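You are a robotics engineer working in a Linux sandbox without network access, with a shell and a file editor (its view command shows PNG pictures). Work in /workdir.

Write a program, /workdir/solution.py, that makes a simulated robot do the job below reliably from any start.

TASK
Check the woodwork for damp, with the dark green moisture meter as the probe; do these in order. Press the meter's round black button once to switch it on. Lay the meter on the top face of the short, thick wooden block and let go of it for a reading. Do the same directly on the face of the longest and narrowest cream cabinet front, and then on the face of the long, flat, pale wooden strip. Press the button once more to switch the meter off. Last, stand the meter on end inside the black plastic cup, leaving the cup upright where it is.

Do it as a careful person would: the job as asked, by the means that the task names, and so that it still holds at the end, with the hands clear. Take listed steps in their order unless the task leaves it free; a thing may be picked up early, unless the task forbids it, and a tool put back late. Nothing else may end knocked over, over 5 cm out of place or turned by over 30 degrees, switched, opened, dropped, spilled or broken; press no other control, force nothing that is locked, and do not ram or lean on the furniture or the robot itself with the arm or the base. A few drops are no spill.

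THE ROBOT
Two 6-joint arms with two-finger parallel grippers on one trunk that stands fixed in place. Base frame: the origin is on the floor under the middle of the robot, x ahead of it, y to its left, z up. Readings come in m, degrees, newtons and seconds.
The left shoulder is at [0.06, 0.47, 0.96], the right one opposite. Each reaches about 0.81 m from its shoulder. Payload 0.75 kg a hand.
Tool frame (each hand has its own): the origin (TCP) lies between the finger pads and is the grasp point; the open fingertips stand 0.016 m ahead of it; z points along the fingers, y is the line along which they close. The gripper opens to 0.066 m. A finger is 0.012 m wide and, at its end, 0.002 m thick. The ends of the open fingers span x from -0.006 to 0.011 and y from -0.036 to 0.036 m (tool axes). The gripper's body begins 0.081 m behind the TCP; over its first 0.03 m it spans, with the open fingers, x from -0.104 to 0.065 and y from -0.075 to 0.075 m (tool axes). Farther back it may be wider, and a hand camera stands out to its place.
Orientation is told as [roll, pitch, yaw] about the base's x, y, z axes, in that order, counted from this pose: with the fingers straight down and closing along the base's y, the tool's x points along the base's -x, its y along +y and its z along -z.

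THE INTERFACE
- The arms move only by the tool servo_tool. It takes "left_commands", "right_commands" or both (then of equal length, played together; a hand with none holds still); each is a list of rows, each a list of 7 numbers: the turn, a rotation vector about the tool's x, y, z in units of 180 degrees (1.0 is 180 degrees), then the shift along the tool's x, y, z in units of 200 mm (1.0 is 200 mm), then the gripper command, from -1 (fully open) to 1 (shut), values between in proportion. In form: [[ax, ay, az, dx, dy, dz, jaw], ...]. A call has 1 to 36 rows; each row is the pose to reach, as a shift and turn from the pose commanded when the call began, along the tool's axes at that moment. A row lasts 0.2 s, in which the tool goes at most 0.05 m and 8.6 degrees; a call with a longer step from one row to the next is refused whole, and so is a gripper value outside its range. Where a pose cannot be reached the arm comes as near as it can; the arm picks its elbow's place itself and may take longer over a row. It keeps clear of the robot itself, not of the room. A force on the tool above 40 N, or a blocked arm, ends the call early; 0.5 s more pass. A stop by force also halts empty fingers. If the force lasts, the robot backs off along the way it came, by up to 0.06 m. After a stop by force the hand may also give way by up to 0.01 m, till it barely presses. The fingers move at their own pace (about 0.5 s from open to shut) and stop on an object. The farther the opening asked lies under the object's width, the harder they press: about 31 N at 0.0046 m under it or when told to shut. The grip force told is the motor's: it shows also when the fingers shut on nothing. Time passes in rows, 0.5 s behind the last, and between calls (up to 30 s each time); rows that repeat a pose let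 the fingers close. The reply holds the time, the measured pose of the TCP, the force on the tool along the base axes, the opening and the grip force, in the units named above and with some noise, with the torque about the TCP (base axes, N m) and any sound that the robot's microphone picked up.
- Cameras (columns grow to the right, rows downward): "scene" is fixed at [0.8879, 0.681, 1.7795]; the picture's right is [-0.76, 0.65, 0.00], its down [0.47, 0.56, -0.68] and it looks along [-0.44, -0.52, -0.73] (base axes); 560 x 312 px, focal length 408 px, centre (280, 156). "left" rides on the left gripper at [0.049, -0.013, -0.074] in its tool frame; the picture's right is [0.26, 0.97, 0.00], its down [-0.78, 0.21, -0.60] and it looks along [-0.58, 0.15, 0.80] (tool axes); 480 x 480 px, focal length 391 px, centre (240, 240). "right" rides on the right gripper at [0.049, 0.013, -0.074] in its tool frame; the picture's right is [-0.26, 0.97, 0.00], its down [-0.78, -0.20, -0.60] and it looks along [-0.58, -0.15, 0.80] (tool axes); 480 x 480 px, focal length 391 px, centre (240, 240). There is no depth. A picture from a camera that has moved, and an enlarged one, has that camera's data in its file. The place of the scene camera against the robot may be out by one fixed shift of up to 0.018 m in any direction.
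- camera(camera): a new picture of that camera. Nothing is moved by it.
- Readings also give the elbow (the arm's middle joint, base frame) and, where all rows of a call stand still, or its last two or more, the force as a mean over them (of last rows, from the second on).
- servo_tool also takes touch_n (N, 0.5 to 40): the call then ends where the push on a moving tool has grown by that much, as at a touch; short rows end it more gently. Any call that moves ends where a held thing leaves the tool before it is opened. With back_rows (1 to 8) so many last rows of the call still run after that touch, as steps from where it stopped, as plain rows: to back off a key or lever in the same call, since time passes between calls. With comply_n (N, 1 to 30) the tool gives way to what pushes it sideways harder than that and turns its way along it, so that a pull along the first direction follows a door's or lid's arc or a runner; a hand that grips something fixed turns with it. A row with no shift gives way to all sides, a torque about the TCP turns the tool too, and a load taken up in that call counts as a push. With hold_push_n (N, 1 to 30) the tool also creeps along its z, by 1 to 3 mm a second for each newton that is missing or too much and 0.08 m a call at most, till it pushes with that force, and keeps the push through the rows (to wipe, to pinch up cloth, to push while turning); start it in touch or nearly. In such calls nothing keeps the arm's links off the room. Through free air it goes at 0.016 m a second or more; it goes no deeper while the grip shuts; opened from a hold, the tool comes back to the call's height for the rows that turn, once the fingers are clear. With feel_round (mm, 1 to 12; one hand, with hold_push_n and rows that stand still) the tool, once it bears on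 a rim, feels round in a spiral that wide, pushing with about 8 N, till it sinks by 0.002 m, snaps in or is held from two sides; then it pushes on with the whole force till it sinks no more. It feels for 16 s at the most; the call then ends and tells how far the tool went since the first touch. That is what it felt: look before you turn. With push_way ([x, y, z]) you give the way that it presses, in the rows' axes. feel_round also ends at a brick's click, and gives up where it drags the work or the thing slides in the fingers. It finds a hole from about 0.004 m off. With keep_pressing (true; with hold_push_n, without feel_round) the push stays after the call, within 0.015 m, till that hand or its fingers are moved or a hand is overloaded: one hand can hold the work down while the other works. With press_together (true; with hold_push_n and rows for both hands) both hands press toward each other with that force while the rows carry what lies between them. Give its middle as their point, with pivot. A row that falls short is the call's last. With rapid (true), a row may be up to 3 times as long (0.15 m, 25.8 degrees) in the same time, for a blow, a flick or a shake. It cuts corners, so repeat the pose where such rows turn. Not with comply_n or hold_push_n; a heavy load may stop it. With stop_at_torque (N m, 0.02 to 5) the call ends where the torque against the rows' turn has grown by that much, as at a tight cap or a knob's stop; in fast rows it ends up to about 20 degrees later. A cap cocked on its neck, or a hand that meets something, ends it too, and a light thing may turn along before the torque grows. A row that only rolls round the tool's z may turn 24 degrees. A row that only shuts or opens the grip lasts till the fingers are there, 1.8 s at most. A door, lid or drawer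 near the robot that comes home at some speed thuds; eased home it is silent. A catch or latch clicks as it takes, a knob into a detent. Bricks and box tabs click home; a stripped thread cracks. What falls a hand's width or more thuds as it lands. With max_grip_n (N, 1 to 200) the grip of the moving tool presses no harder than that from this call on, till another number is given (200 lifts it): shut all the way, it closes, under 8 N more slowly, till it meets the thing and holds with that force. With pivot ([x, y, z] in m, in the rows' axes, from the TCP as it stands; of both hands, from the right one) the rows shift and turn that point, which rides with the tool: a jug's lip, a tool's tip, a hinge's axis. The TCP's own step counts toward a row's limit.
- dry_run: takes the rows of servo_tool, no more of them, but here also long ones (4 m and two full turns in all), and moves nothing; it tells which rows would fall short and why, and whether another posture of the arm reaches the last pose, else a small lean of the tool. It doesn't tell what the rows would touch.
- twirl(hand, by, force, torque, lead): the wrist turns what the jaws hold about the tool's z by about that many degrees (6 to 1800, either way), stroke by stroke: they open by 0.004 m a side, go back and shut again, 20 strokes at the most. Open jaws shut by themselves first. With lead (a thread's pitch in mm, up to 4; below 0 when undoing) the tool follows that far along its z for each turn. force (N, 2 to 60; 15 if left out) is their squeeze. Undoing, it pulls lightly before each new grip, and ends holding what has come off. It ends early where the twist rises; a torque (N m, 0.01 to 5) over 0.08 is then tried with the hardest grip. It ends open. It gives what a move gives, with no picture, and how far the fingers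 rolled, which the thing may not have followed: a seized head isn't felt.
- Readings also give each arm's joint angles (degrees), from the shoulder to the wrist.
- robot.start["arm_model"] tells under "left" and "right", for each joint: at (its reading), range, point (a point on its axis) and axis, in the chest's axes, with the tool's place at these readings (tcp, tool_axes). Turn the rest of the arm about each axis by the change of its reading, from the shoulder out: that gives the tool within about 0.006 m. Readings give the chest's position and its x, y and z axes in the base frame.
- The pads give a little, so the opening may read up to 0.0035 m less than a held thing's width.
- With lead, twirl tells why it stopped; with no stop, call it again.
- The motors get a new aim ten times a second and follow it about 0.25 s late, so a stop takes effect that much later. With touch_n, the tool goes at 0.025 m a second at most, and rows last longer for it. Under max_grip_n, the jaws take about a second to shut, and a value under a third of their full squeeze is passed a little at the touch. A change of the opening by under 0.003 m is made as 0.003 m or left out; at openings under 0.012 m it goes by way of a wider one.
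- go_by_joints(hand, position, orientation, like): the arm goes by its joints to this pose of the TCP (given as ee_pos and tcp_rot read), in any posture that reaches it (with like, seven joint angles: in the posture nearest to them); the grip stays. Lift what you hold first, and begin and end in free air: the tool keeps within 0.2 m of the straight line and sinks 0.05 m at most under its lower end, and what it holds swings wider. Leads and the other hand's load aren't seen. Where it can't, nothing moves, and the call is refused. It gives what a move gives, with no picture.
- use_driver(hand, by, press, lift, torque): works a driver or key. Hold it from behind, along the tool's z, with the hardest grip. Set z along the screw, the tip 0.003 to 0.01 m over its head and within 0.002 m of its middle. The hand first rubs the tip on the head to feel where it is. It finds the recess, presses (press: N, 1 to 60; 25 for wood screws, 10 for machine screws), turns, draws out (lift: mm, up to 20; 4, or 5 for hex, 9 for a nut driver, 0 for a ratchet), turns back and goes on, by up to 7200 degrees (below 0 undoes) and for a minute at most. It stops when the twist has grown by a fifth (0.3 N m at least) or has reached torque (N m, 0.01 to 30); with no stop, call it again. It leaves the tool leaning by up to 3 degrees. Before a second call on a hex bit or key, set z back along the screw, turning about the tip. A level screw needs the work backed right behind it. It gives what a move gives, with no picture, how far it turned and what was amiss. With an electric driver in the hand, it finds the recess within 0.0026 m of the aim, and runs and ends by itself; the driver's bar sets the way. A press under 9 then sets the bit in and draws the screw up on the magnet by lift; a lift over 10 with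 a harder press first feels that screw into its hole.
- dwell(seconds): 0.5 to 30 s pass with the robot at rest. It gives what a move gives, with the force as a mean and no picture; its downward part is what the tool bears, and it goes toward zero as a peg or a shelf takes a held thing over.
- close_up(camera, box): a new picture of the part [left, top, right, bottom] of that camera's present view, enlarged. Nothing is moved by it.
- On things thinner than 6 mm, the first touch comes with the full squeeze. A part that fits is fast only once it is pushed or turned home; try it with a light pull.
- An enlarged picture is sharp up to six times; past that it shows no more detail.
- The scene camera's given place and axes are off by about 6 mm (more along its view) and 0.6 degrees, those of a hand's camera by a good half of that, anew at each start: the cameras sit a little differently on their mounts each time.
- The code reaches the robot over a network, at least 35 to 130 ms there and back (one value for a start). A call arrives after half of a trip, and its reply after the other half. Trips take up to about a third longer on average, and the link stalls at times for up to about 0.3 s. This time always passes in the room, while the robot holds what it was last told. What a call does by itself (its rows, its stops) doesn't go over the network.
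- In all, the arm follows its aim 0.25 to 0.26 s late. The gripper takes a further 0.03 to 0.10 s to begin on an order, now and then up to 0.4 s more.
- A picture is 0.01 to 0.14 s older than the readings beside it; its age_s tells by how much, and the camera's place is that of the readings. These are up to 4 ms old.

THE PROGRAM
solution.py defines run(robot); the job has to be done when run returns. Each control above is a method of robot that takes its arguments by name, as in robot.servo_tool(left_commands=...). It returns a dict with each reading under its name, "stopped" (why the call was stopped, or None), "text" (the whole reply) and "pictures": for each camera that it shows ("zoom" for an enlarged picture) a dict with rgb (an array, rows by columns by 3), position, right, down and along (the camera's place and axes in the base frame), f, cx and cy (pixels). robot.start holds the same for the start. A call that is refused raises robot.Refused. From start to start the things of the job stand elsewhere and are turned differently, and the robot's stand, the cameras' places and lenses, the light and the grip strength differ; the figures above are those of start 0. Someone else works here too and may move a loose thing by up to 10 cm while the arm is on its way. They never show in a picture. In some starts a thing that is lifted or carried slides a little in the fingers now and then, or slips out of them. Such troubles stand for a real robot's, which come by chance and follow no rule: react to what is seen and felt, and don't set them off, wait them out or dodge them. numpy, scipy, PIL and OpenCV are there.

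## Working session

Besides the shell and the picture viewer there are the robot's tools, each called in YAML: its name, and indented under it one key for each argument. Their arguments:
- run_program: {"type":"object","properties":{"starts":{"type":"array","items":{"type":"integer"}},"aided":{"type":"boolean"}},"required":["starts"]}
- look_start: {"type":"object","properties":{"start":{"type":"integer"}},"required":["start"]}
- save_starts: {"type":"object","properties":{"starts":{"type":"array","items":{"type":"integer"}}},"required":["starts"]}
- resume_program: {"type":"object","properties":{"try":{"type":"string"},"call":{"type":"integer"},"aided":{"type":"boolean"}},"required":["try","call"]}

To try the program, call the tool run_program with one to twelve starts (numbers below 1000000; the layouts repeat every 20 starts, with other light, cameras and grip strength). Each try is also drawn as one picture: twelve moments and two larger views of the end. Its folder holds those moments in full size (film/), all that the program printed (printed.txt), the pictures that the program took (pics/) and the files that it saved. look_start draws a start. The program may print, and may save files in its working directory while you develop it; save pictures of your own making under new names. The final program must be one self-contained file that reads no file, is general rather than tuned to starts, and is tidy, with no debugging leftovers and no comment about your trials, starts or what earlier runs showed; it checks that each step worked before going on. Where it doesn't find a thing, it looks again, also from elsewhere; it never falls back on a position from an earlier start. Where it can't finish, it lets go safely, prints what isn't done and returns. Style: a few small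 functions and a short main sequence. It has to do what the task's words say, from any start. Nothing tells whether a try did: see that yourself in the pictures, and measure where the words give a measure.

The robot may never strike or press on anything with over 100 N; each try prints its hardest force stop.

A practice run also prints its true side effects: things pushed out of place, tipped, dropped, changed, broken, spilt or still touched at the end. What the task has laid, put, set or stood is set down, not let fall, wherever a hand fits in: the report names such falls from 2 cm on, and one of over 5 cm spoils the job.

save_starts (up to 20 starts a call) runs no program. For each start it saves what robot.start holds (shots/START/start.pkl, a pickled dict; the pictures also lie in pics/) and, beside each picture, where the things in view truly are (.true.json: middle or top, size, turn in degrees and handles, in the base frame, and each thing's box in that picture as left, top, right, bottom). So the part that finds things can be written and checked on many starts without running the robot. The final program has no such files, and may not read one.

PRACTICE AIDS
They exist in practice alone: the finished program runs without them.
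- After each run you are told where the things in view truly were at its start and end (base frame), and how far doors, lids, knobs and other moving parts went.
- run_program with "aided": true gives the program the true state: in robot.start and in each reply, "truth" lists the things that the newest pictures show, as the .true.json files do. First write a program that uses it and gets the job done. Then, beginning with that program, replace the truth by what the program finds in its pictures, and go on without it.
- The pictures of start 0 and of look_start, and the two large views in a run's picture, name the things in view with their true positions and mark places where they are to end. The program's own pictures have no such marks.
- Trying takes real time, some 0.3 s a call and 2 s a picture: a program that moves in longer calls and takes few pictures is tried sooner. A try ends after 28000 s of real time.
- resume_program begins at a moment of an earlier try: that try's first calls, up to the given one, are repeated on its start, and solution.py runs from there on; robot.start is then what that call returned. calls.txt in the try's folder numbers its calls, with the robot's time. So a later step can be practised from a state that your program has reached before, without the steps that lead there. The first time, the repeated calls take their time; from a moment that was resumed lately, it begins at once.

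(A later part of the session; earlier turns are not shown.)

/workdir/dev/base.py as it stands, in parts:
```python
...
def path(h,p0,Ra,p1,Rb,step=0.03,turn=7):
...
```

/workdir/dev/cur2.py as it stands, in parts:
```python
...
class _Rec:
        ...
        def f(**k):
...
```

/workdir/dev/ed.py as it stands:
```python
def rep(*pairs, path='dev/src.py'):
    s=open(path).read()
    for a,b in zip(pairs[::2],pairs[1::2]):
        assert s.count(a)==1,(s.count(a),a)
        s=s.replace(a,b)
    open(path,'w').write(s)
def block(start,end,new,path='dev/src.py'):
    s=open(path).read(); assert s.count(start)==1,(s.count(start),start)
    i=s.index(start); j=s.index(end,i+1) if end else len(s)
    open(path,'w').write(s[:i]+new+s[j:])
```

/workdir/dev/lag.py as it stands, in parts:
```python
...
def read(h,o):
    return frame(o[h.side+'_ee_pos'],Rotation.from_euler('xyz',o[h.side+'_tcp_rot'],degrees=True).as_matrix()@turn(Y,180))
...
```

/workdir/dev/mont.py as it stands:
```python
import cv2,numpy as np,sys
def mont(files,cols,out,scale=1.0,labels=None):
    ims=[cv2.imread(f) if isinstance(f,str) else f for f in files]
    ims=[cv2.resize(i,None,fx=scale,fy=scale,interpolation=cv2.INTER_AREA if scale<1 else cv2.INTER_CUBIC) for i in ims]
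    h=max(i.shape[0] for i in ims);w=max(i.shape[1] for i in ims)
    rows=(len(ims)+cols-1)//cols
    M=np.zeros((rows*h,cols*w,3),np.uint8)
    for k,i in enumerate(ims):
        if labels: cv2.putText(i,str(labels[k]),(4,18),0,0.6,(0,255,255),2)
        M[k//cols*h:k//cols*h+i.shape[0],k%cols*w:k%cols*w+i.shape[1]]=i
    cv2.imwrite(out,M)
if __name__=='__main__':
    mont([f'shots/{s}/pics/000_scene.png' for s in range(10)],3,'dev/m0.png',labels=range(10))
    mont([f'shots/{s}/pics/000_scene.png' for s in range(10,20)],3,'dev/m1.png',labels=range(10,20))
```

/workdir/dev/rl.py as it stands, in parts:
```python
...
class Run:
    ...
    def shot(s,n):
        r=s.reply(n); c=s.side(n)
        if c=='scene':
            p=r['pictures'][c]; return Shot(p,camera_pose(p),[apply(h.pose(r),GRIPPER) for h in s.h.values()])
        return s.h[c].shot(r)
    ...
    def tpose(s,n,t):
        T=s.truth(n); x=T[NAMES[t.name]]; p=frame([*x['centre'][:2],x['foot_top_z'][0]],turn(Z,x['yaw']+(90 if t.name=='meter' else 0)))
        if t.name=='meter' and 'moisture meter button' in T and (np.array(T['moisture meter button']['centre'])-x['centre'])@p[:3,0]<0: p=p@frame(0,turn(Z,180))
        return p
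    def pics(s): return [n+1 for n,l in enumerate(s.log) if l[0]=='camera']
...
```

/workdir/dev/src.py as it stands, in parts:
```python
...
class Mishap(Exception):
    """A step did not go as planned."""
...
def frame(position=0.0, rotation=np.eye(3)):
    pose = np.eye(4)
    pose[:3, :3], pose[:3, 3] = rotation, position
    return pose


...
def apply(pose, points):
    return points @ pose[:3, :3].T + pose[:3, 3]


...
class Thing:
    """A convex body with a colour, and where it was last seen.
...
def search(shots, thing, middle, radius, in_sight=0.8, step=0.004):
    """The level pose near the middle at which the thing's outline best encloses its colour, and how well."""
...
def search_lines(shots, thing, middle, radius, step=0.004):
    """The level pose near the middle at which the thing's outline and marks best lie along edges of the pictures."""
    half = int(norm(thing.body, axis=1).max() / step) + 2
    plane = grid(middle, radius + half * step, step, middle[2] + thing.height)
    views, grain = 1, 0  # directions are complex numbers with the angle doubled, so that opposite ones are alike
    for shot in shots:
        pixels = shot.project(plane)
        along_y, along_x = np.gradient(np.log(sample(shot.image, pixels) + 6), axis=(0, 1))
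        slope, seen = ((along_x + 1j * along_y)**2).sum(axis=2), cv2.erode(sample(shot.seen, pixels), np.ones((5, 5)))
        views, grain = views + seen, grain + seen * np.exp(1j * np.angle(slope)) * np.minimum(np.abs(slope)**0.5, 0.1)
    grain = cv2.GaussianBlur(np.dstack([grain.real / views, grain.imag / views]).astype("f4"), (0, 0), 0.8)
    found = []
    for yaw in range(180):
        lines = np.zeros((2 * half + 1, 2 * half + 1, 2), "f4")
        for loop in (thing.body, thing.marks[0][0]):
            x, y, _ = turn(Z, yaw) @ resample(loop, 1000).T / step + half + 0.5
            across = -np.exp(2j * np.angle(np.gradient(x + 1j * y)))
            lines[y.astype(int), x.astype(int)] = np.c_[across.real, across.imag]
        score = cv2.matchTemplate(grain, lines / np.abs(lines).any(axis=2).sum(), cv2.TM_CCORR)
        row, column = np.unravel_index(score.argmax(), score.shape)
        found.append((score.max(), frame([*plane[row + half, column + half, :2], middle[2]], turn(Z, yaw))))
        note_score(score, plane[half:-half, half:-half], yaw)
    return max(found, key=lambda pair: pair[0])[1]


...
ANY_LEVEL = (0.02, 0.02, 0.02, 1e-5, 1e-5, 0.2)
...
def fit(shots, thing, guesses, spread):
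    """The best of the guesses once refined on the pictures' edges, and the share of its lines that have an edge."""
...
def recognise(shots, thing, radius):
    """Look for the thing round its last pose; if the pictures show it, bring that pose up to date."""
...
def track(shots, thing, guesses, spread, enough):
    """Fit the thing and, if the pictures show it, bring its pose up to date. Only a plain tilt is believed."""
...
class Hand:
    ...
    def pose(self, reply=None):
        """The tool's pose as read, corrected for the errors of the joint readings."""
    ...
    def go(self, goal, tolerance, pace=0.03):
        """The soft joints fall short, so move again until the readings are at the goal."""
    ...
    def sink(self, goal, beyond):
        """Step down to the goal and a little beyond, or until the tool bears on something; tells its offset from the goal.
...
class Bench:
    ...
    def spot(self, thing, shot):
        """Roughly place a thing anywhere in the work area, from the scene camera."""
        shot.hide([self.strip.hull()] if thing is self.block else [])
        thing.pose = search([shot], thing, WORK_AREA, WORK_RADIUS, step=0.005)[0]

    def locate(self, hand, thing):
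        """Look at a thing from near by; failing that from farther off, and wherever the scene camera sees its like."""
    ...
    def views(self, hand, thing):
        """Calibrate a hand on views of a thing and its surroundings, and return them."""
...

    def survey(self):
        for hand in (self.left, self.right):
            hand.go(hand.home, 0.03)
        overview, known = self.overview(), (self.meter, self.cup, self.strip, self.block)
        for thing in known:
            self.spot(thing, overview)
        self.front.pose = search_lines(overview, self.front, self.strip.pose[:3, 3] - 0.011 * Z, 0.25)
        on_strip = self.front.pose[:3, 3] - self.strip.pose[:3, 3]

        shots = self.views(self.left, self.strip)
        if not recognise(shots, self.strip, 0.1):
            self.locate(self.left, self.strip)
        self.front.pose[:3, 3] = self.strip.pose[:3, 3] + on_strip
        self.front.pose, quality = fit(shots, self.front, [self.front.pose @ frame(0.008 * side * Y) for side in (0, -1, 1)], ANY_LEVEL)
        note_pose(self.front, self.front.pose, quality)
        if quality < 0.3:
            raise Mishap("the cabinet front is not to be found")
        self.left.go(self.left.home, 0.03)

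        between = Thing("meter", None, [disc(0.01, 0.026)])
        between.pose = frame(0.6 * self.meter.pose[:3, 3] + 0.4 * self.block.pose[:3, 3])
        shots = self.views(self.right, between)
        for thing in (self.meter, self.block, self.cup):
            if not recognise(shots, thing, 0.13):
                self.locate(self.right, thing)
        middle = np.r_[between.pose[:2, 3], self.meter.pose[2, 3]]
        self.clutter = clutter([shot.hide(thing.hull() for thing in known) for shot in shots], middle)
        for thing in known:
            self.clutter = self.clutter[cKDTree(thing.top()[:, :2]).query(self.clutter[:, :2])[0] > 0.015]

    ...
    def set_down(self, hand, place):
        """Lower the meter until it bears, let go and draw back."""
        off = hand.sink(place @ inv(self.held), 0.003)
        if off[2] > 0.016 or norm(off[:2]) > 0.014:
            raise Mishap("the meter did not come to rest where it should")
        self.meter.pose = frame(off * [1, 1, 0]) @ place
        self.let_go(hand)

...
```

```bash
cd /workdir && cat dev/t22.py; echo ------; cat dev/build.py; echo ------; cat dev/tail.py; echo -----; cat dev/rl.py; echo ----; cat dev/ed.py; ls; ls dev
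```

```text
import sys; sys.path.insert(0,'dev')
from rl import *
from multiprocessing import Pool
cv2.setNumThreads(1)
def one(nm):
    S=[]; cur2.note_score=lambda s,p,y: S.append((s,p,y))
    r=Run(nm); b=r.b; ps=r.pics(); ov=r.shot(ps[0]); b.spot(b.strip,ov); s0=b.strip.pose.copy()
    shots=[r.shot(n) for n in ps[1:8]]; recognise(shots,b.strip,.1); tp=r.tpose(40,b.front)
    ov.pose=frame((b.strip.pose-s0)[:3,3])@ov.pose; out=nm
    for use in (shots+[ov],shots):
        S.clear(); t0=time.time(); g=search_lines(use,b.front,b.strip.pose[:3,3]-.011*Z,.25); dt=time.time()-t0
        near=max(s[norm(p[...,:2]-tp[:2,3],axis=2)<.025].max() for s,p,y in S); far=max(s[norm(p[...,:2]-tp[:2,3],axis=2)>.04].max() for s,p,y in S)
        p,q=fit(shots,b.front,[g],ANY_LEVEL)
        out+=f" | {((g-tp)[:2,3]*1000).round()} r{far/near:.2f} fit {((p-tp)[:3,3]*1000).round()} {q:.2f}"
    return out
if __name__=='__main__':
    names=[f[5:] for a in sys.argv[1:] for f in sorted(glob.glob(f'runs/{a}*'))]
    with Pool(4) as P:
        for o in P.imap(one,names): print(o[9:])
------
import sys,re
s=open('dev/src.py').read()
if 'final' in sys.argv:
    s=''.join(l for l in s.splitlines(True) if not re.match(r'\s*note(_pose)?\(',l))
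    open('solution.py','w').write(s)
else:
    s+=open('dev/tail.py').read()
    open('solution.py','w').write(s); open('dev/cur2.py','w').write(s)
------


# ---- development only
import pickle as _pk, time as _tm
np.set_printoptions(linewidth=200, suppress=True)
_S = {"truth": {}, "log": [], "notes": [], "t": 0}
_NAMES = {"meter": "moisture meter", "block": "glued corner block", "strip": "maple stile", "cup": "black plastic cup", "cabinet front": "narrow cabinet front"}
def note(*a):
    line = f"[{len(_S['log'])} {_S['t']:.0f}s] " + " ".join(str(x) for x in a)
    _S["notes"].append(line)
    if a[0] in ("MISHAP",): print(line[:160])
def note_pose(thing, pose, q):
    t = _S["truth"].get(_NAMES[thing.name]); mid = apply(pose, thing.height / 2 * Z)
    yaw = np.degrees(np.arctan2(pose[1, 0], pose[0, 0]))
    s = f"{thing.name} q {q:.2f} at {mid.round(3)} yaw {yaw:.0f}"
    if t: s += f" err {((mid - t['centre']) * 1000).round(1)} {(yaw - t['yaw'] + 45) % 90 - 45:.1f} tilt {t.get('tilt')}"
    note("   ", s)
class _Rec:
    def __init__(s, r): s.r, s.start, s.Refused = r, r.start, r.Refused
    def __getattr__(s, name):
        def f(**k):
            out = getattr(s.r, name)(**k)
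            if out.get("truth"): _S["truth"] = {t["name"]: t for t in out["truth"]}
            _S["t"] = out.get("t", _S["t"])
            keep = dict(out); keep["pictures"] = {c: {**p, "rgb": cv2.imencode(".png", p["rgb"])[1]} for c, p in (out.get("pictures") or {}).items()}
            _S["log"].append((name, k, keep))
            if out.get("stopped") and "as much as was asked" not in out["stopped"]: note("STOP", out["stopped"][:100])
            if out.get("heard"): note("heard", out["heard"])
            return out
        return f
_run, _Bench = run, Bench
class Bench(_Bench):
    def __init__(s, r): super().__init__(r); _S["bench"] = s
def run(robot):
    t0 = _tm.process_time()
    try: _run(_Rec(robot))
    finally:
        b = _S.get("bench"); note("cpu", round(_tm.process_time() - t0))
        open("notes.txt", "w").write("\n".join(_S["notes"]) + "\n")
        _pk.dump((robot.start, _S["log"], {h.side: (h.errors, h.mount, h.cast) for h in (b.left, b.right)}, b.clutter), open("log.pkl", "wb"))
-----
import sys,time,pickle,glob; sys.path.insert(0,'dev')
import cur2
from cur2 import *
from mont import mont
NAMES=cur2._NAMES
class Fake:
    def __init__(s,start): s.start=start
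class Run:
    def __init__(s,name):
        s.start,s.log,cal,clut=pickle.load(open(f'runs/{name}/log.pkl','rb')); s.b=Bench(Fake(s.start)); s.b.clutter=clut
        s.h={'left':s.b.left,'right':s.b.right}
        for k,h in s.h.items(): h.errors,h.mount,h.cast=(*cal[k],None)[:3]
    def reply(s,n):
        "call number n (1-based) merged with the last readings"
        r=dict(s.log[n-1][2]); r['pictures']={c:{**p,'rgb':cv2.imdecode(p['rgb'],1)} for c,p in r['pictures'].items()}
        k=n-1
        while 'left_ee_pos' not in s.log[k][2]: k-=1
        return {**s.log[k][2],**r}
    def side(s,n): return list(s.log[n-1][2]['pictures'])[0]
    def shot(s,n):
        r=s.reply(n); c=s.side(n)
        if c=='scene':
            p=r['pictures'][c]; return Shot(p,camera_pose(p),[apply(h.pose(r),GRIPPER) for h in s.h.values()])
        return s.h[c].shot(r)
    def truth(s,n):
        T={}
        for k in range(n):
            T.update({t['name']:t for t in s.log[k][2].get('truth') or []})
        return T
    def tpose(s,n,t):
        T=s.truth(n); x=T[NAMES[t.name]]; p=frame([*x['centre'][:2],x['foot_top_z'][0]],turn(Z,x['yaw']+(90 if t.name=='meter' else 0)))
        if t.name=='meter' and 'moisture meter button' in T and (np.array(T['moisture meter button']['centre'])-x['centre'])@p[:3,0]<0: p=p@frame(0,turn(Z,180))
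        return p
    def pics(s): return [n+1 for n,l in enumerate(s.log) if l[0]=='camera']
    def calls(s,a,b,side):
        for n in range(a,b+1):
            name,k,r=s.log[n-1]
            if side+'_ee_pos' not in r: print(n,name); continue
            rows=k.get(side+'_commands'); p=s.h[side].pose(r)
            print(n,name,len(rows) if rows else '',(np.array(rows[-1][3:6])*200).round(1) if rows else '',{a:b for a,b in k.items() if 'commands' not in a},'tip',(apply(p,TIP)*1000).round(1),'F',r[side+'_force'],r[side+'_gripper_width'],(r['stopped'] or '')[:70],r.get('heard') or '')
def draw(shot,ts=(),gain=1):
    im=cv2.cvtColor(np.clip(shot.image*gain,0,255).astype('u1'),cv2.COLOR_RGB2BGR); im[shot.seen==0]//=2
    for k,(t,p) in enumerate(ts):
        P,U,N,_=edges(shot,t,p,2)
        for u in shot.project(apply(p,P)): cv2.circle(im,tuple(np.round((u-.5)*8).astype(int)),7,[(0,0,255),(0,255,255),(255,255,0)][k%3],-1,cv2.LINE_AA,3)
    return im
----
def rep(*pairs, path='dev/src.py'):
    s=open(path).read()
    for a,b in zip(pairs[::2],pairs[1::2]):
        assert s.count(a)==1,(s.count(a),a)
        s=s.replace(a,b)
    open(path,'w').write(s)
def block(start,end,new,path='dev/src.py'):
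    s=open(path).read(); assert s.count(start)==1,(s.count(start),start)
    i=s.index(start); j=s.index(end,i+1) if end else len(s)
    open(path,'w').write(s[:i]+new+s[j:])
dev
pics
runs
shots
solution.py
start0
G.json
ba.py
base.py
build.py
cal.pkl
cal1.py
chk.py
ctx.py
cur.py
cur2.py
data.py
e7.py
ed.py
em.py
exp1.py
exp2.py
exp3.py
exp4.py
exp5.py
exp6.py
exp7.py
exp8.py
fing.pkl
fits.pkl
fits2.pkl
grip.py
gt.py
hstat.py
jump.py
lag.py
m0.png
m1.png
mont.py
moved.py
o.png
o2.png
o_003_start0.png
o_003_start20.png
o_003_start9.png
plan0.py
r0.png
r1.png
ref.pkl
rl.py
s1.py
s2.py
src.py
src_012.py
src_021.py
t1.py
t10.py
t11.py
t12.py
t13.py
t14.py
t15.py
t16.py
t17.py
t18.py
t19.py
t2.py
t20.py
t21.py
t22.py
t3.py
t4.py
t5.py
t6.py
t7.py
t8.py
t9.py
tab.py
tail.py
tri.py
util.py
v1
```

View /workdir/start0/pics/000_scene.png

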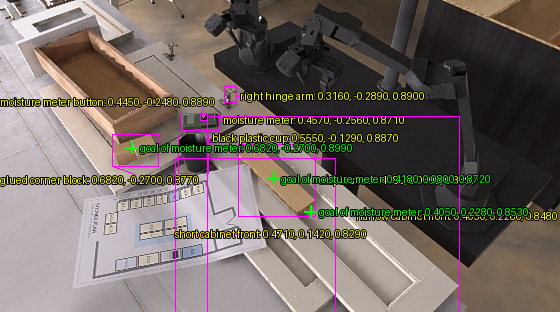

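```bash
cd /workdir && python3 - <<'E'
import sys; sys.path.insert(0,'dev')
from ed import *
rep("lines / np.abs(lines).any(axis=2).sum()","lines / np.count_nonzero(lines.any(axis=2))")
E
python3 dev/build.py && time python3 dev/t22.py 018 021
```

```text
multiprocessing.pool.RemoteTraceback: 
"""
Traceback (most recent call last):
  File "/workdir/dev/t22.py", line 11, in one
    S.clear(); t0=time.time(); g=search_lines(use,b.front,b.strip.pose[:3,3]-.011*Z,.25); dt=time.time()-t0
                                 ~~~~~~~~~~~~^^^^^^^^^^^^^^^^^^^^^^^^^^^^^^^^^^^^^^^^^^^
  File "/workdir/dev/cur2.py", line 234, in search_lines
    score = cv2.matchTemplate(grain, lines / np.count_nonzero(lines.any(axis=2)), cv2.TM_CCORR)
cv2.error: OpenCV(4.12.0) /io/opencv/modules/imgproc/src/templmatch.cpp:1168: error: (-215:Assertion failed) (depth == CV_8U || depth == CV_32F) && type == _templ.type() && _img.dims() <= 2 in function 'matchTemplate'

"""

The above exception was the direct cause of the following exception:

Traceback (most recent call last):
  File "/workdir/dev/t22.py", line 19, in <module>
    for o in P.imap(one,names): print(o[9:])
             ~~~~~~^^^^^^^^^^^
cv2.error: OpenCV(4.12.0) /io/opencv/modules/imgproc/src/templmatch.cpp:1168: error: (-215:Assertion failed) (depth == CV_8U || depth == CV_32F) && type == _templ.type() && _img.dims() <= 2 in function 'matchTemplate'


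real	0m4.991s
user	0m8.986s
sys	0m0.439s
```

```bash
cd /workdir && python3 - <<'E'
import sys; sys.path.insert(0,'dev')
from ed import *
rep("score = cv2.matchTemplate(grain, lines / np.count_nonzero(lines.any(axis=2)), cv2.TM_CCORR)","score = cv2.matchTemplate(grain, lines, cv2.TM_CCORR) / lines.any(axis=2).sum()")
E
python3 dev/build.py && time python3 dev/t22.py 018 021
```

```text
61 | [ -8. -18.] r0.86 fit [ -8. -23.   1.] 0.71 | [-8. -6.] r0.93 fit [-7. -4.  1.] 0.77
65 | [ 3. -6.] r0.82 fit [ 2. -4. -2.] 0.77 | [ 3. -2.] r0.87 fit [ 2. -4. -2.] 0.77
66 | [ 0. -5.] r0.78 fit [-1. -3.  0.] 0.87 | [ 0. -1.] r0.84 fit [-1. -3.  0.] 0.88
67 | [-2. -1.] r0.80 fit [-2. -3.  1.] 0.79 | [-2. -1.] r0.86 fit [-2. -3.  1.] 0.79
68 | [4. 2.] r0.79 fit [ 3.  2. -2.] 0.83 | [4. 6.] r0.85 fit [ 3.  2. -2.] 0.82
71 | [9. 3.] r0.81 fit [9. 9. 0.] 0.49 | [9. 3.] r0.89 fit [9. 9. 0.] 0.49
73 | [ 5. -1.] r0.83 fit [4. 2. 2.] 0.88 | [ 5. -1.] r0.87 fit [4. 2. 2.] 0.88
74 | [-7. -8.] r0.83 fit [-8. -5.  2.] 0.77 | [-7. -8.] r0.88 fit [-8. -5.  2.] 0.77
76 | [-1. -6.] r0.77 fit [-3. -4. -0.] 0.84 | [-1. -6.] r0.87 fit [-3. -4. -0.] 0.84
77 | [ 1. -6.] r0.80 fit [-1. -5.  0.] 0.81 | [-3. -6.] r0.90 fit [-1. -5.  0.] 0.81
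78 | [ 2. -4.] r0.85 fit [ 1. -1. -0.] 0.84 | [2. 0.] r0.86 fit [ 1. -1. -0.] 0.84
79 | [-14. -10.] r0.87 fit [-11.  -3.   1.] 0.73 | [-14.  -6.] r0.91 fit [-11.  -3.   1.] 0.73
100 | [ 1. -9.] r0.80 fit [-0. -6. -4.] 0.65 | [ 1. -9.] r0.86 fit [-0. -6. -4.] 0.65
102 | [-2.  1.] r0.77 fit [-1. -0.  2.] 0.85 | [2. 1.] r0.87 fit [-1. -0.  2.] 0.85
103 | [-1. -3.] r0.74 fit [-1. -2.  1.] 0.85 | [-1. -3.] r0.87 fit [-1. -2.  1.] 0.85
104 | [ 3. -4.] r0.79 fit [ 2. -2. -2.] 0.85 | [ 3. -0.] r0.85 fit [ 2. -2. -2.] 0.86
105 | [ 2. -1.] r0.82 fit [-1. -3. -1.] 0.87 | [-2. -1.] r0.92 fit [-1. -3. -1.] 0.87
107 | [-0. -2.] r0.76 fit [-1. -6. -0.] 0.74 | [-0. -2.] r0.85 fit [-1. -6. -0.] 0.74
109 | [-6. -2.] r0.82 fit [-5. -3.  0.] 0.82 | [-6. -2.] r0.92 fit [-5. -3.  0.] 0.82
110 | [10. -0.] r0.79 fit [ 9. -1. -2.] 0.69 | [10. -0.] r0.89 fit [ 9. -1. -2.] 0.69
112 | [ 2. -2.] r0.82 fit [ 1. -4. -0.] 0.75 | [ 2. -2.] r0.88 fit [ 1. -4. -0.] 0.75
115 | [ 2. -8.] r0.82 fit [-0. -6. -2.] 0.84 | [ 2. -4.] r0.89 fit [-0. -6. -2.] 0.84
117 | [1. 1.] r0.79 fit [ 1. -2.  1.] 0.88 | [1. 1.] r0.89 fit [ 1. -2.  1.] 0.88
119 | [-9. -8.] r0.83 fit [-10.  -3.   3.] 0.65 | [-13.  -8.] r0.88 fit [-11.  -4.   2.] 0.66
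real	1m18.854s
user	2m29.105s
sys	0m0.533s
```

```bash
cd /workdir && cat > dev/t23.py <<'E'
import sys; sys.path.insert(0,'dev')
from rl import *
from multiprocessing import Pool
cv2.setNumThreads(1)
def one(nm):
    S=[]; cur2.note_score=lambda s,p,y: S.append((s,p,y))
    r=Run(nm); b=r.b; ps=r.pics(); ov=r.shot(ps[0]); b.spot(b.strip,ov); s0=b.strip.pose.copy()
    shots=[r.shot(n) for n in ps[1:8]]; recognise(shots,b.strip,.1); tp=r.tpose(40,b.front); ts=r.tpose(40,b.strip)
    ov.pose=frame((b.strip.pose-s0)[:3,3])@ov.pose; out=nm
    t0=time.time(); g=search_lines(shots+[ov],b.front,b.strip.pose[:3,3]-.011*Z,.25); dt=time.time()-t0
    L=lambda p: np.abs(apply(inv(tp),p))
    near=max(s.max() for s,p,y in S); far=max(s[L(p)[...,1]>.025].max() for s,p,y in S)
    p,q=fit(shots,b.front,[g],ANY_LEVEL)
    out+=f" | score {near:.3f} lateral ratio {far/near:.2f} fit {((inv(tp)@p)[:3,3]*1000).round()} yaw {np.degrees(np.arcsin((inv(tp)@p)[1,0])):.1f} {q:.2f} strip {((b.strip.pose-ts)[:3,3]*1000).round()} rel {((inv(ts)@tp)[:3,3]*1000).round()} {dt:.1f}s"
    return out
if __name__=='__main__':
    names=[f[5:] for a in sys.argv[1:] for f in sorted(glob.glob(f'runs/{a}*'))]
    with Pool(2) as P:
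        for o in P.imap(one,names): print(o[9:])
E
python3 dev/t23.py 016 017 018 021 2>&1 | tail -50
```

```text
55 | score 0.041 lateral ratio 0.80 fit [-15.  -9.  -7.] yaw 0.5 0.53 strip [  7. -10.   0.] rel [148.  16. -11.] 1.4s
59 | score 0.048 lateral ratio 0.64 fit [-9.  7. -0.] yaw 0.1 0.72 strip [-8. -4. -0.] rel [147.  16. -11.] 1.4s
75 | score 0.044 lateral ratio 0.80 fit [-3.  1. -2.] yaw 0.5 0.71 strip [-1. -2. -1.] rel [148.  16. -11.] 1.3s
42 | score 0.043 lateral ratio 0.65 fit [-11.  -1.  -1.] yaw 0.4 0.61 strip [ 1. -5. -1.] rel [148.  16. -11.] 1.4s
55 | score 0.048 lateral ratio 0.71 fit [1. 1. 1.] yaw 0.2 0.79 strip [-2.  1.  0.] rel [148.  16. -11.] 1.3s
59 | score 0.046 lateral ratio 0.66 fit [-2.  5. -3.] yaw 0.3 0.61 strip [-6. -6. -4.] rel [147.  16. -11.] 1.3s
75 | score 0.044 lateral ratio 0.79 fit [-2.  1. -1.] yaw 0.6 0.75 strip [-1. -1. -1.] rel [148.  16. -11.] 1.3s
61 | score 0.045 lateral ratio 0.68 fit [-23.   7.   1.] yaw -0.4 0.71 strip [-9. -3. -0.] rel [147.  16. -11.] 1.4s
65 | score 0.045 lateral ratio 0.68 fit [-4. -2. -2.] yaw 0.3 0.77 strip [ 2. -2. -1.] rel [148.  16. -11.] 1.4s
66 | score 0.048 lateral ratio 0.63 fit [-3.  0.  0.] yaw 0.2 0.87 strip [-1. -1.  0.] rel [148.  16. -11.] 1.3s
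67 | score 0.046 lateral ratio 0.73 fit [-3.  2.  1.] yaw 0.2 0.79 strip [-3. -1.  1.] rel [148.  16. -11.] 1.3s
68 | score 0.047 lateral ratio 0.68 fit [ 2. -3. -2.] yaw 0.6 0.83 strip [ 3.  1. -1.] rel [147.  16. -11.] 1.4s
71 | score 0.040 lateral ratio 0.78 fit [ 9. -9.  0.] yaw -0.9 0.49 strip [4. 3. 0.] rel [148.  16. -11.] 1.3s
73 | score 0.045 lateral ratio 0.74 fit [ 2. -4.  2.] yaw 0.7 0.88 strip [4. 3. 1.] rel [148.  16. -11.] 1.4s
74 | score 0.043 lateral ratio 0.63 fit [-5.  8.  2.] yaw 0.4 0.77 strip [-8. -0.  0.] rel [148.  16. -11.] 1.3s
76 | score 0.047 lateral ratio 0.57 fit [-4.  3. -0.] yaw 0.8 0.84 strip [-2. -2. -0.] rel [148.  16. -11.] 1.3s
77 | score 0.045 lateral ratio 0.75 fit [-5.  1.  0.] yaw 0.8 0.81 strip [-0. -2.  0.] rel [148.  16. -11.] 1.3s
78 | score 0.045 lateral ratio 0.76 fit [-1. -1. -0.] yaw 0.4 0.84 strip [ 1.  0. -0.] rel [148.  16. -11.] 1.3s
79 | score 0.043 lateral ratio 0.72 fit [-4. 11.  1.] yaw 0.5 0.73 strip [-11.  -2.   1.] rel [148.  16. -11.] 1.3s
100 | score 0.046 lateral ratio 0.69 fit [-6. -0. -4.] yaw 0.3 0.65 strip [ 0. -5. -5.] rel [148.  16. -11.] 1.3s
102 | score 0.045 lateral ratio 0.66 fit [-0.  1.  2.] yaw -0.2 0.85 strip [-3. -0.  1.] rel [147.  16. -11.] 1.3s
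103 | score 0.044 lateral ratio 0.66 fit [-2.  1.  1.] yaw 0.1 0.85 strip [-2.  1.  1.] rel [148.  16. -11.] 1.3s
104 | score 0.045 lateral ratio 0.69 fit [-2. -2. -2.] yaw 0.5 0.85 strip [ 2. -0. -1.] rel [148.  16. -11.] 1.3s
105 | score 0.047 lateral ratio 0.59 fit [-3.  1. -1.] yaw 0.8 0.87 strip [ 1. -1. -0.] rel [148.  16. -11.] 1.3s
107 | score 0.051 lateral ratio 0.70 fit [-6.  1. -0.] yaw 0.1 0.74 strip [-1. -2.  0.] rel [148.  16. -11.] 1.2s
109 | score 0.048 lateral ratio 0.72 fit [-3.  4.  0.] yaw 0.8 0.82 strip [-3. -2. -0.] rel [148.  16. -11.] 1.2s
110 | score 0.048 lateral ratio 0.71 fit [-0. -9. -2.] yaw 0.2 0.69 strip [ 9. -0. -1.] rel [148.  16. -11.] 1.3s
112 | score 0.042 lateral ratio 0.73 fit [-3. -1. -0.] yaw 0.3 0.75 strip [ 1. -2. -0.] rel [148.  16. -11.] 1.3s
115 | score 0.046 lateral ratio 0.73 fit [-6. -0. -2.] yaw 0.6 0.84 strip [ 1. -4. -1.] rel [148.  16. -11.] 1.3s
117 | score 0.048 lateral ratio 0.64 fit [-2. -1.  1.] yaw -0.1 0.88 strip [-0.  1.  1.] rel [148.  16. -11.] 1.4s
119 | score 0.044 lateral ratio 0.64 fit [-4. 10.  3.] yaw 0.4 0.65 strip [-10.  -4.   1.] rel [148.  16. -11.] 1.3s
```

```bash
cd /workdir && python3 - <<'E'
import glob,re
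rows=[]
for f in sorted(glob.glob('runs/018*/notes.txt')+glob.glob('runs/021*/notes.txt')):
    L=open(f).read().splitlines(); step=''; out=[]
    for i,l in enumerate(L):
        if '==' in l: step=l.split()[-1]
        if ' hold ' in l:
            for m in L[i+1:i+6]:
                if ' sink ' in m:
                    v=re.findall(r'-?\d+\.?\d*',m.split('sink')[1]); out.append(f"{step[:3]}:o{v[0]} z{float(v[3]):.0f} F{float(v[6]):.0f}"); break
    print(f[9:17],' | '.join(out))
E
```

```text
start61/ blo:o17 z1 F14 | fro:o14 z0 F14 | pan:o23 z-1 F19 | str:o4 z1 F13 | cup:o33 z-0 F14
start65/ blo:o4 z-1 F15 | fro:o12 z1 F14 | pan:o12 z2 F18 | str:o13 z0 F15 | cup:o25 z-1 F12
start66/ blo:o16 z-2 F14 | fro:o11 z0 F12 | pan:o15 z-2 F18 | str:o12 z-3 F15 | cup:o14 z-2 F13
start67/ blo:o35 z-1 F13 | fro:o11 z4 F13 | pan:o21 z-1 F22 | str:o11 z0 F13 | cup:o42 z-3 F13
start68/ blo:o5 z2 F13 | fro:o9 z1 F12 | pan:o7 z2 F20 | str:o5 z-3 F7 | cup:o13 z-3 F13
start71/ blo:o6 z-1 F13 | fro:o32 z0 F14 | pan:o16 z0 F13 | str:o6 z-3 F14 | cup:o37 z-3 F14
start73/ blo:o10 z-4 F8 | fro:o11 z-1 F11 | pan:o6 z-2 F14 | str:o10 z-0 F12 | cup:o16 z6 F12
start74/ blo:o7 z1 F12 | fro:o5 z-0 F14 | pan:o21 z-1 F16 | str:o11 z2 F15 | cup:o11 z-2 F13
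start76/ blo:o13 z1 F13 | fro:o13 z2 F15 | pan:o9 z-0 F16 | str:o10 z-2 F15 | cup:o33 z-2 F12
start77/ blo:o6 z5 F12 | fro:o17 z-2 F12 | pan:o14 z-2 F18 | str:o14 z4 F15 | cup:o24 z-1 F14
start78/ blo:o12 z-1 F14 | fro:o7 z0 F12 | pan:o21 z-1 F21 | str:o11 z-2 F13 | cup:o-3 z-3 F4
start79/ blo:o14 z1 F12 | fro:o1 z-6 F6 | pan:o16 z-1 F15 | str:o14 z-1 F16 | cup:o8 z-5 F4
start100 blo:o12 z3 F11 | fro:o13 z4 F15 | pan:o12 z1 F20 | str:o6 z1 F14 | cup:o24 z0 F12
start102 blo:o8 z0 F12 | fro:o4 z-4 F7 | pan:o25 z-2 F18 | str:o15 z-2 F15 | cup:o19 z-2 F14
start103 blo:o-1 z-4 F5 | fro:o13 z-2 F14 | pan:o25 z-2 F14 | str:o10 z-0 F11 | cup:o36 z-1 F14
start104 blo:o11 z0 F13 | fro:o10 z-0 F12 | pan:o21 z1 F11 | str:o14 z-2 F16 | cup:o16 z-2 F16
start105 blo:o4 z-1 F14 | fro:o16 z1 F14 | pan:o24 z-1 F22 | str:o11 z-1 F14 | cup:o17 z-2 F13
start107 blo:o14 z-1 F11 | fro:o16 z-1 F14 | pan:o14 z-1 F22 | str:o11 z1 F13 | cup:o41 z-2 F13
start109 blo:o17 z2 F13 | fro:o15 z-2 F15 | pan:o19 z-0 F15 | str:o10 z-0 F14 | cup:o22 z-1 F13
start110 blo:o11 z-2 F12 | fro:o16 z0 F17 | pan:o12 z0 F17 | str:o6 z-2 F12 | cup:o17 z-2 F11
start112 blo:o1 z0 F12 | fro:o3 z-7 F6
start115 blo:o0 z0 F12 | fro:o12 z2 F13 | pan:o8 z1 F20 | str:o16 z-1 F13 | cup:o20 z-1 F12
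start117 blo:o15 z-1 F14 | fro:o15 z-2 F14 | pan:o11 z-0 F14 | str:o9 z-1 F13 | cup:o24 z-2 F14
start119 blo:o11 z-1 F12 | fro:o-1 z-4 F4 | pan:o16 z-1 F16 | str:o11 z-1 F14 | cup:o6 z-4 F5
```

```bash
cd /workdir && python3 - <<'E'
import sys; sys.path.insert(0,'dev')
from ed import *
rep("        note_score(score, plane[half:-half, half:-half], yaw)\n","")
block("    def survey(self):","        between = Thing(",'''    def find_front(self, shots):
        """The long, narrow front lies under the strip, which also ties the scene camera to the hand's views."""
        overview, middle = self.overview(), self.strip.pose[:3, 3]
        overview.pose[:3, 3] += middle - search([overview], self.strip, middle, 0.04)[0][:3, 3]
        guess = search_lines(shots + [overview], self.front, middle - 0.011 * Z, 0.25)
        if not track(shots, self.front, [guess @ frame(0.006 * side * Y) for side in (0, -1, 1)], ANY_LEVEL, 0.35):
            raise Mishap("the cabinet front is not to be found")

    def survey(self):
        for hand in (self.left, self.right):
            hand.go(hand.home, 0.03)
        overview, known = self.overview(), (self.meter, self.cup, self.strip, self.block)
        for thing in known:
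            self.spot(thing, overview)

        shots = self.views(self.left, self.strip)
        if not recognise(shots, self.strip, 0.1):
            self.locate(self.left, self.strip)
            shots = self.views(self.left, self.strip)
        self.left.go(self.left.home, 0.03)
        self.find_front(shots)

''')
rep('''        off = hand.sink(place @ inv(self.held), 0.003)
        if off[2] > 0.016 or norm(off[:2]) > 0.014:''','''        off = hand.sink(place @ inv(self.held), 0.015)
        if abs(off[2]) > 0.015 or norm(off[:2]) > 0.014:''')
E
python3 dev/build.py && grep -n "def survey" -A32 dev/src.py
```

```text
607:    def survey(self):
608-        for hand in (self.left, self.right):
609-            hand.go(hand.home, 0.03)
610-        overview, known = self.overview(), (self.meter, self.cup, self.strip, self.block)
611-        for thing in known:
612-            self.spot(thing, overview)
613-
614-        shots = self.views(self.left, self.strip)
615-        if not recognise(shots, self.strip, 0.1):
616-            self.locate(self.left, self.strip)
617-            shots = self.views(self.left, self.strip)
618-        self.left.go(self.left.home, 0.03)
619-        self.find_front(shots)
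620-
621-        between = Thing("meter", None, [disc(0.01, 0.026)])
622-        between.pose = frame(0.6 * self.meter.pose[:3, 3] + 0.4 * self.block.pose[:3, 3])
623-        shots = self.views(self.right, between)
624-        for thing in (self.meter, self.block, self.cup):
625-            if not recognise(shots, thing, 0.13):
626-                self.locate(self.right, thing)
627-        middle = np.r_[between.pose[:2, 3], self.meter.pose[2, 3]]
628-        self.clutter = clutter([shot.hide(thing.hull() for thing in known) for shot in shots], middle)
629-        for thing in known:
630-            self.clutter = self.clutter[cKDTree(thing.top()[:, :2]).query(self.clutter[:, :2])[0] > 0.015]
631-
632-    # choosing poses and ways
633-
634-    def clearance(self, but=None):
635-        """A function that tells how near some points come to what stands on the bench."""
636-        tops = np.vstack([self.clutter] + [thing.top() for thing in (self.block, self.strip, self.cup) if thing is not but])
637-        filled = np.vstack([tops - depth * Z for depth in np.arange(0, 0.1, 0.008)])
638-        tree = cKDTree(filled[filled[:, 2] > WORK_AREA[2] - 0.01])
639-        return lambda points: min(0.04, tree.query(points, distance_upper_bound=0.04)[0].min())
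```

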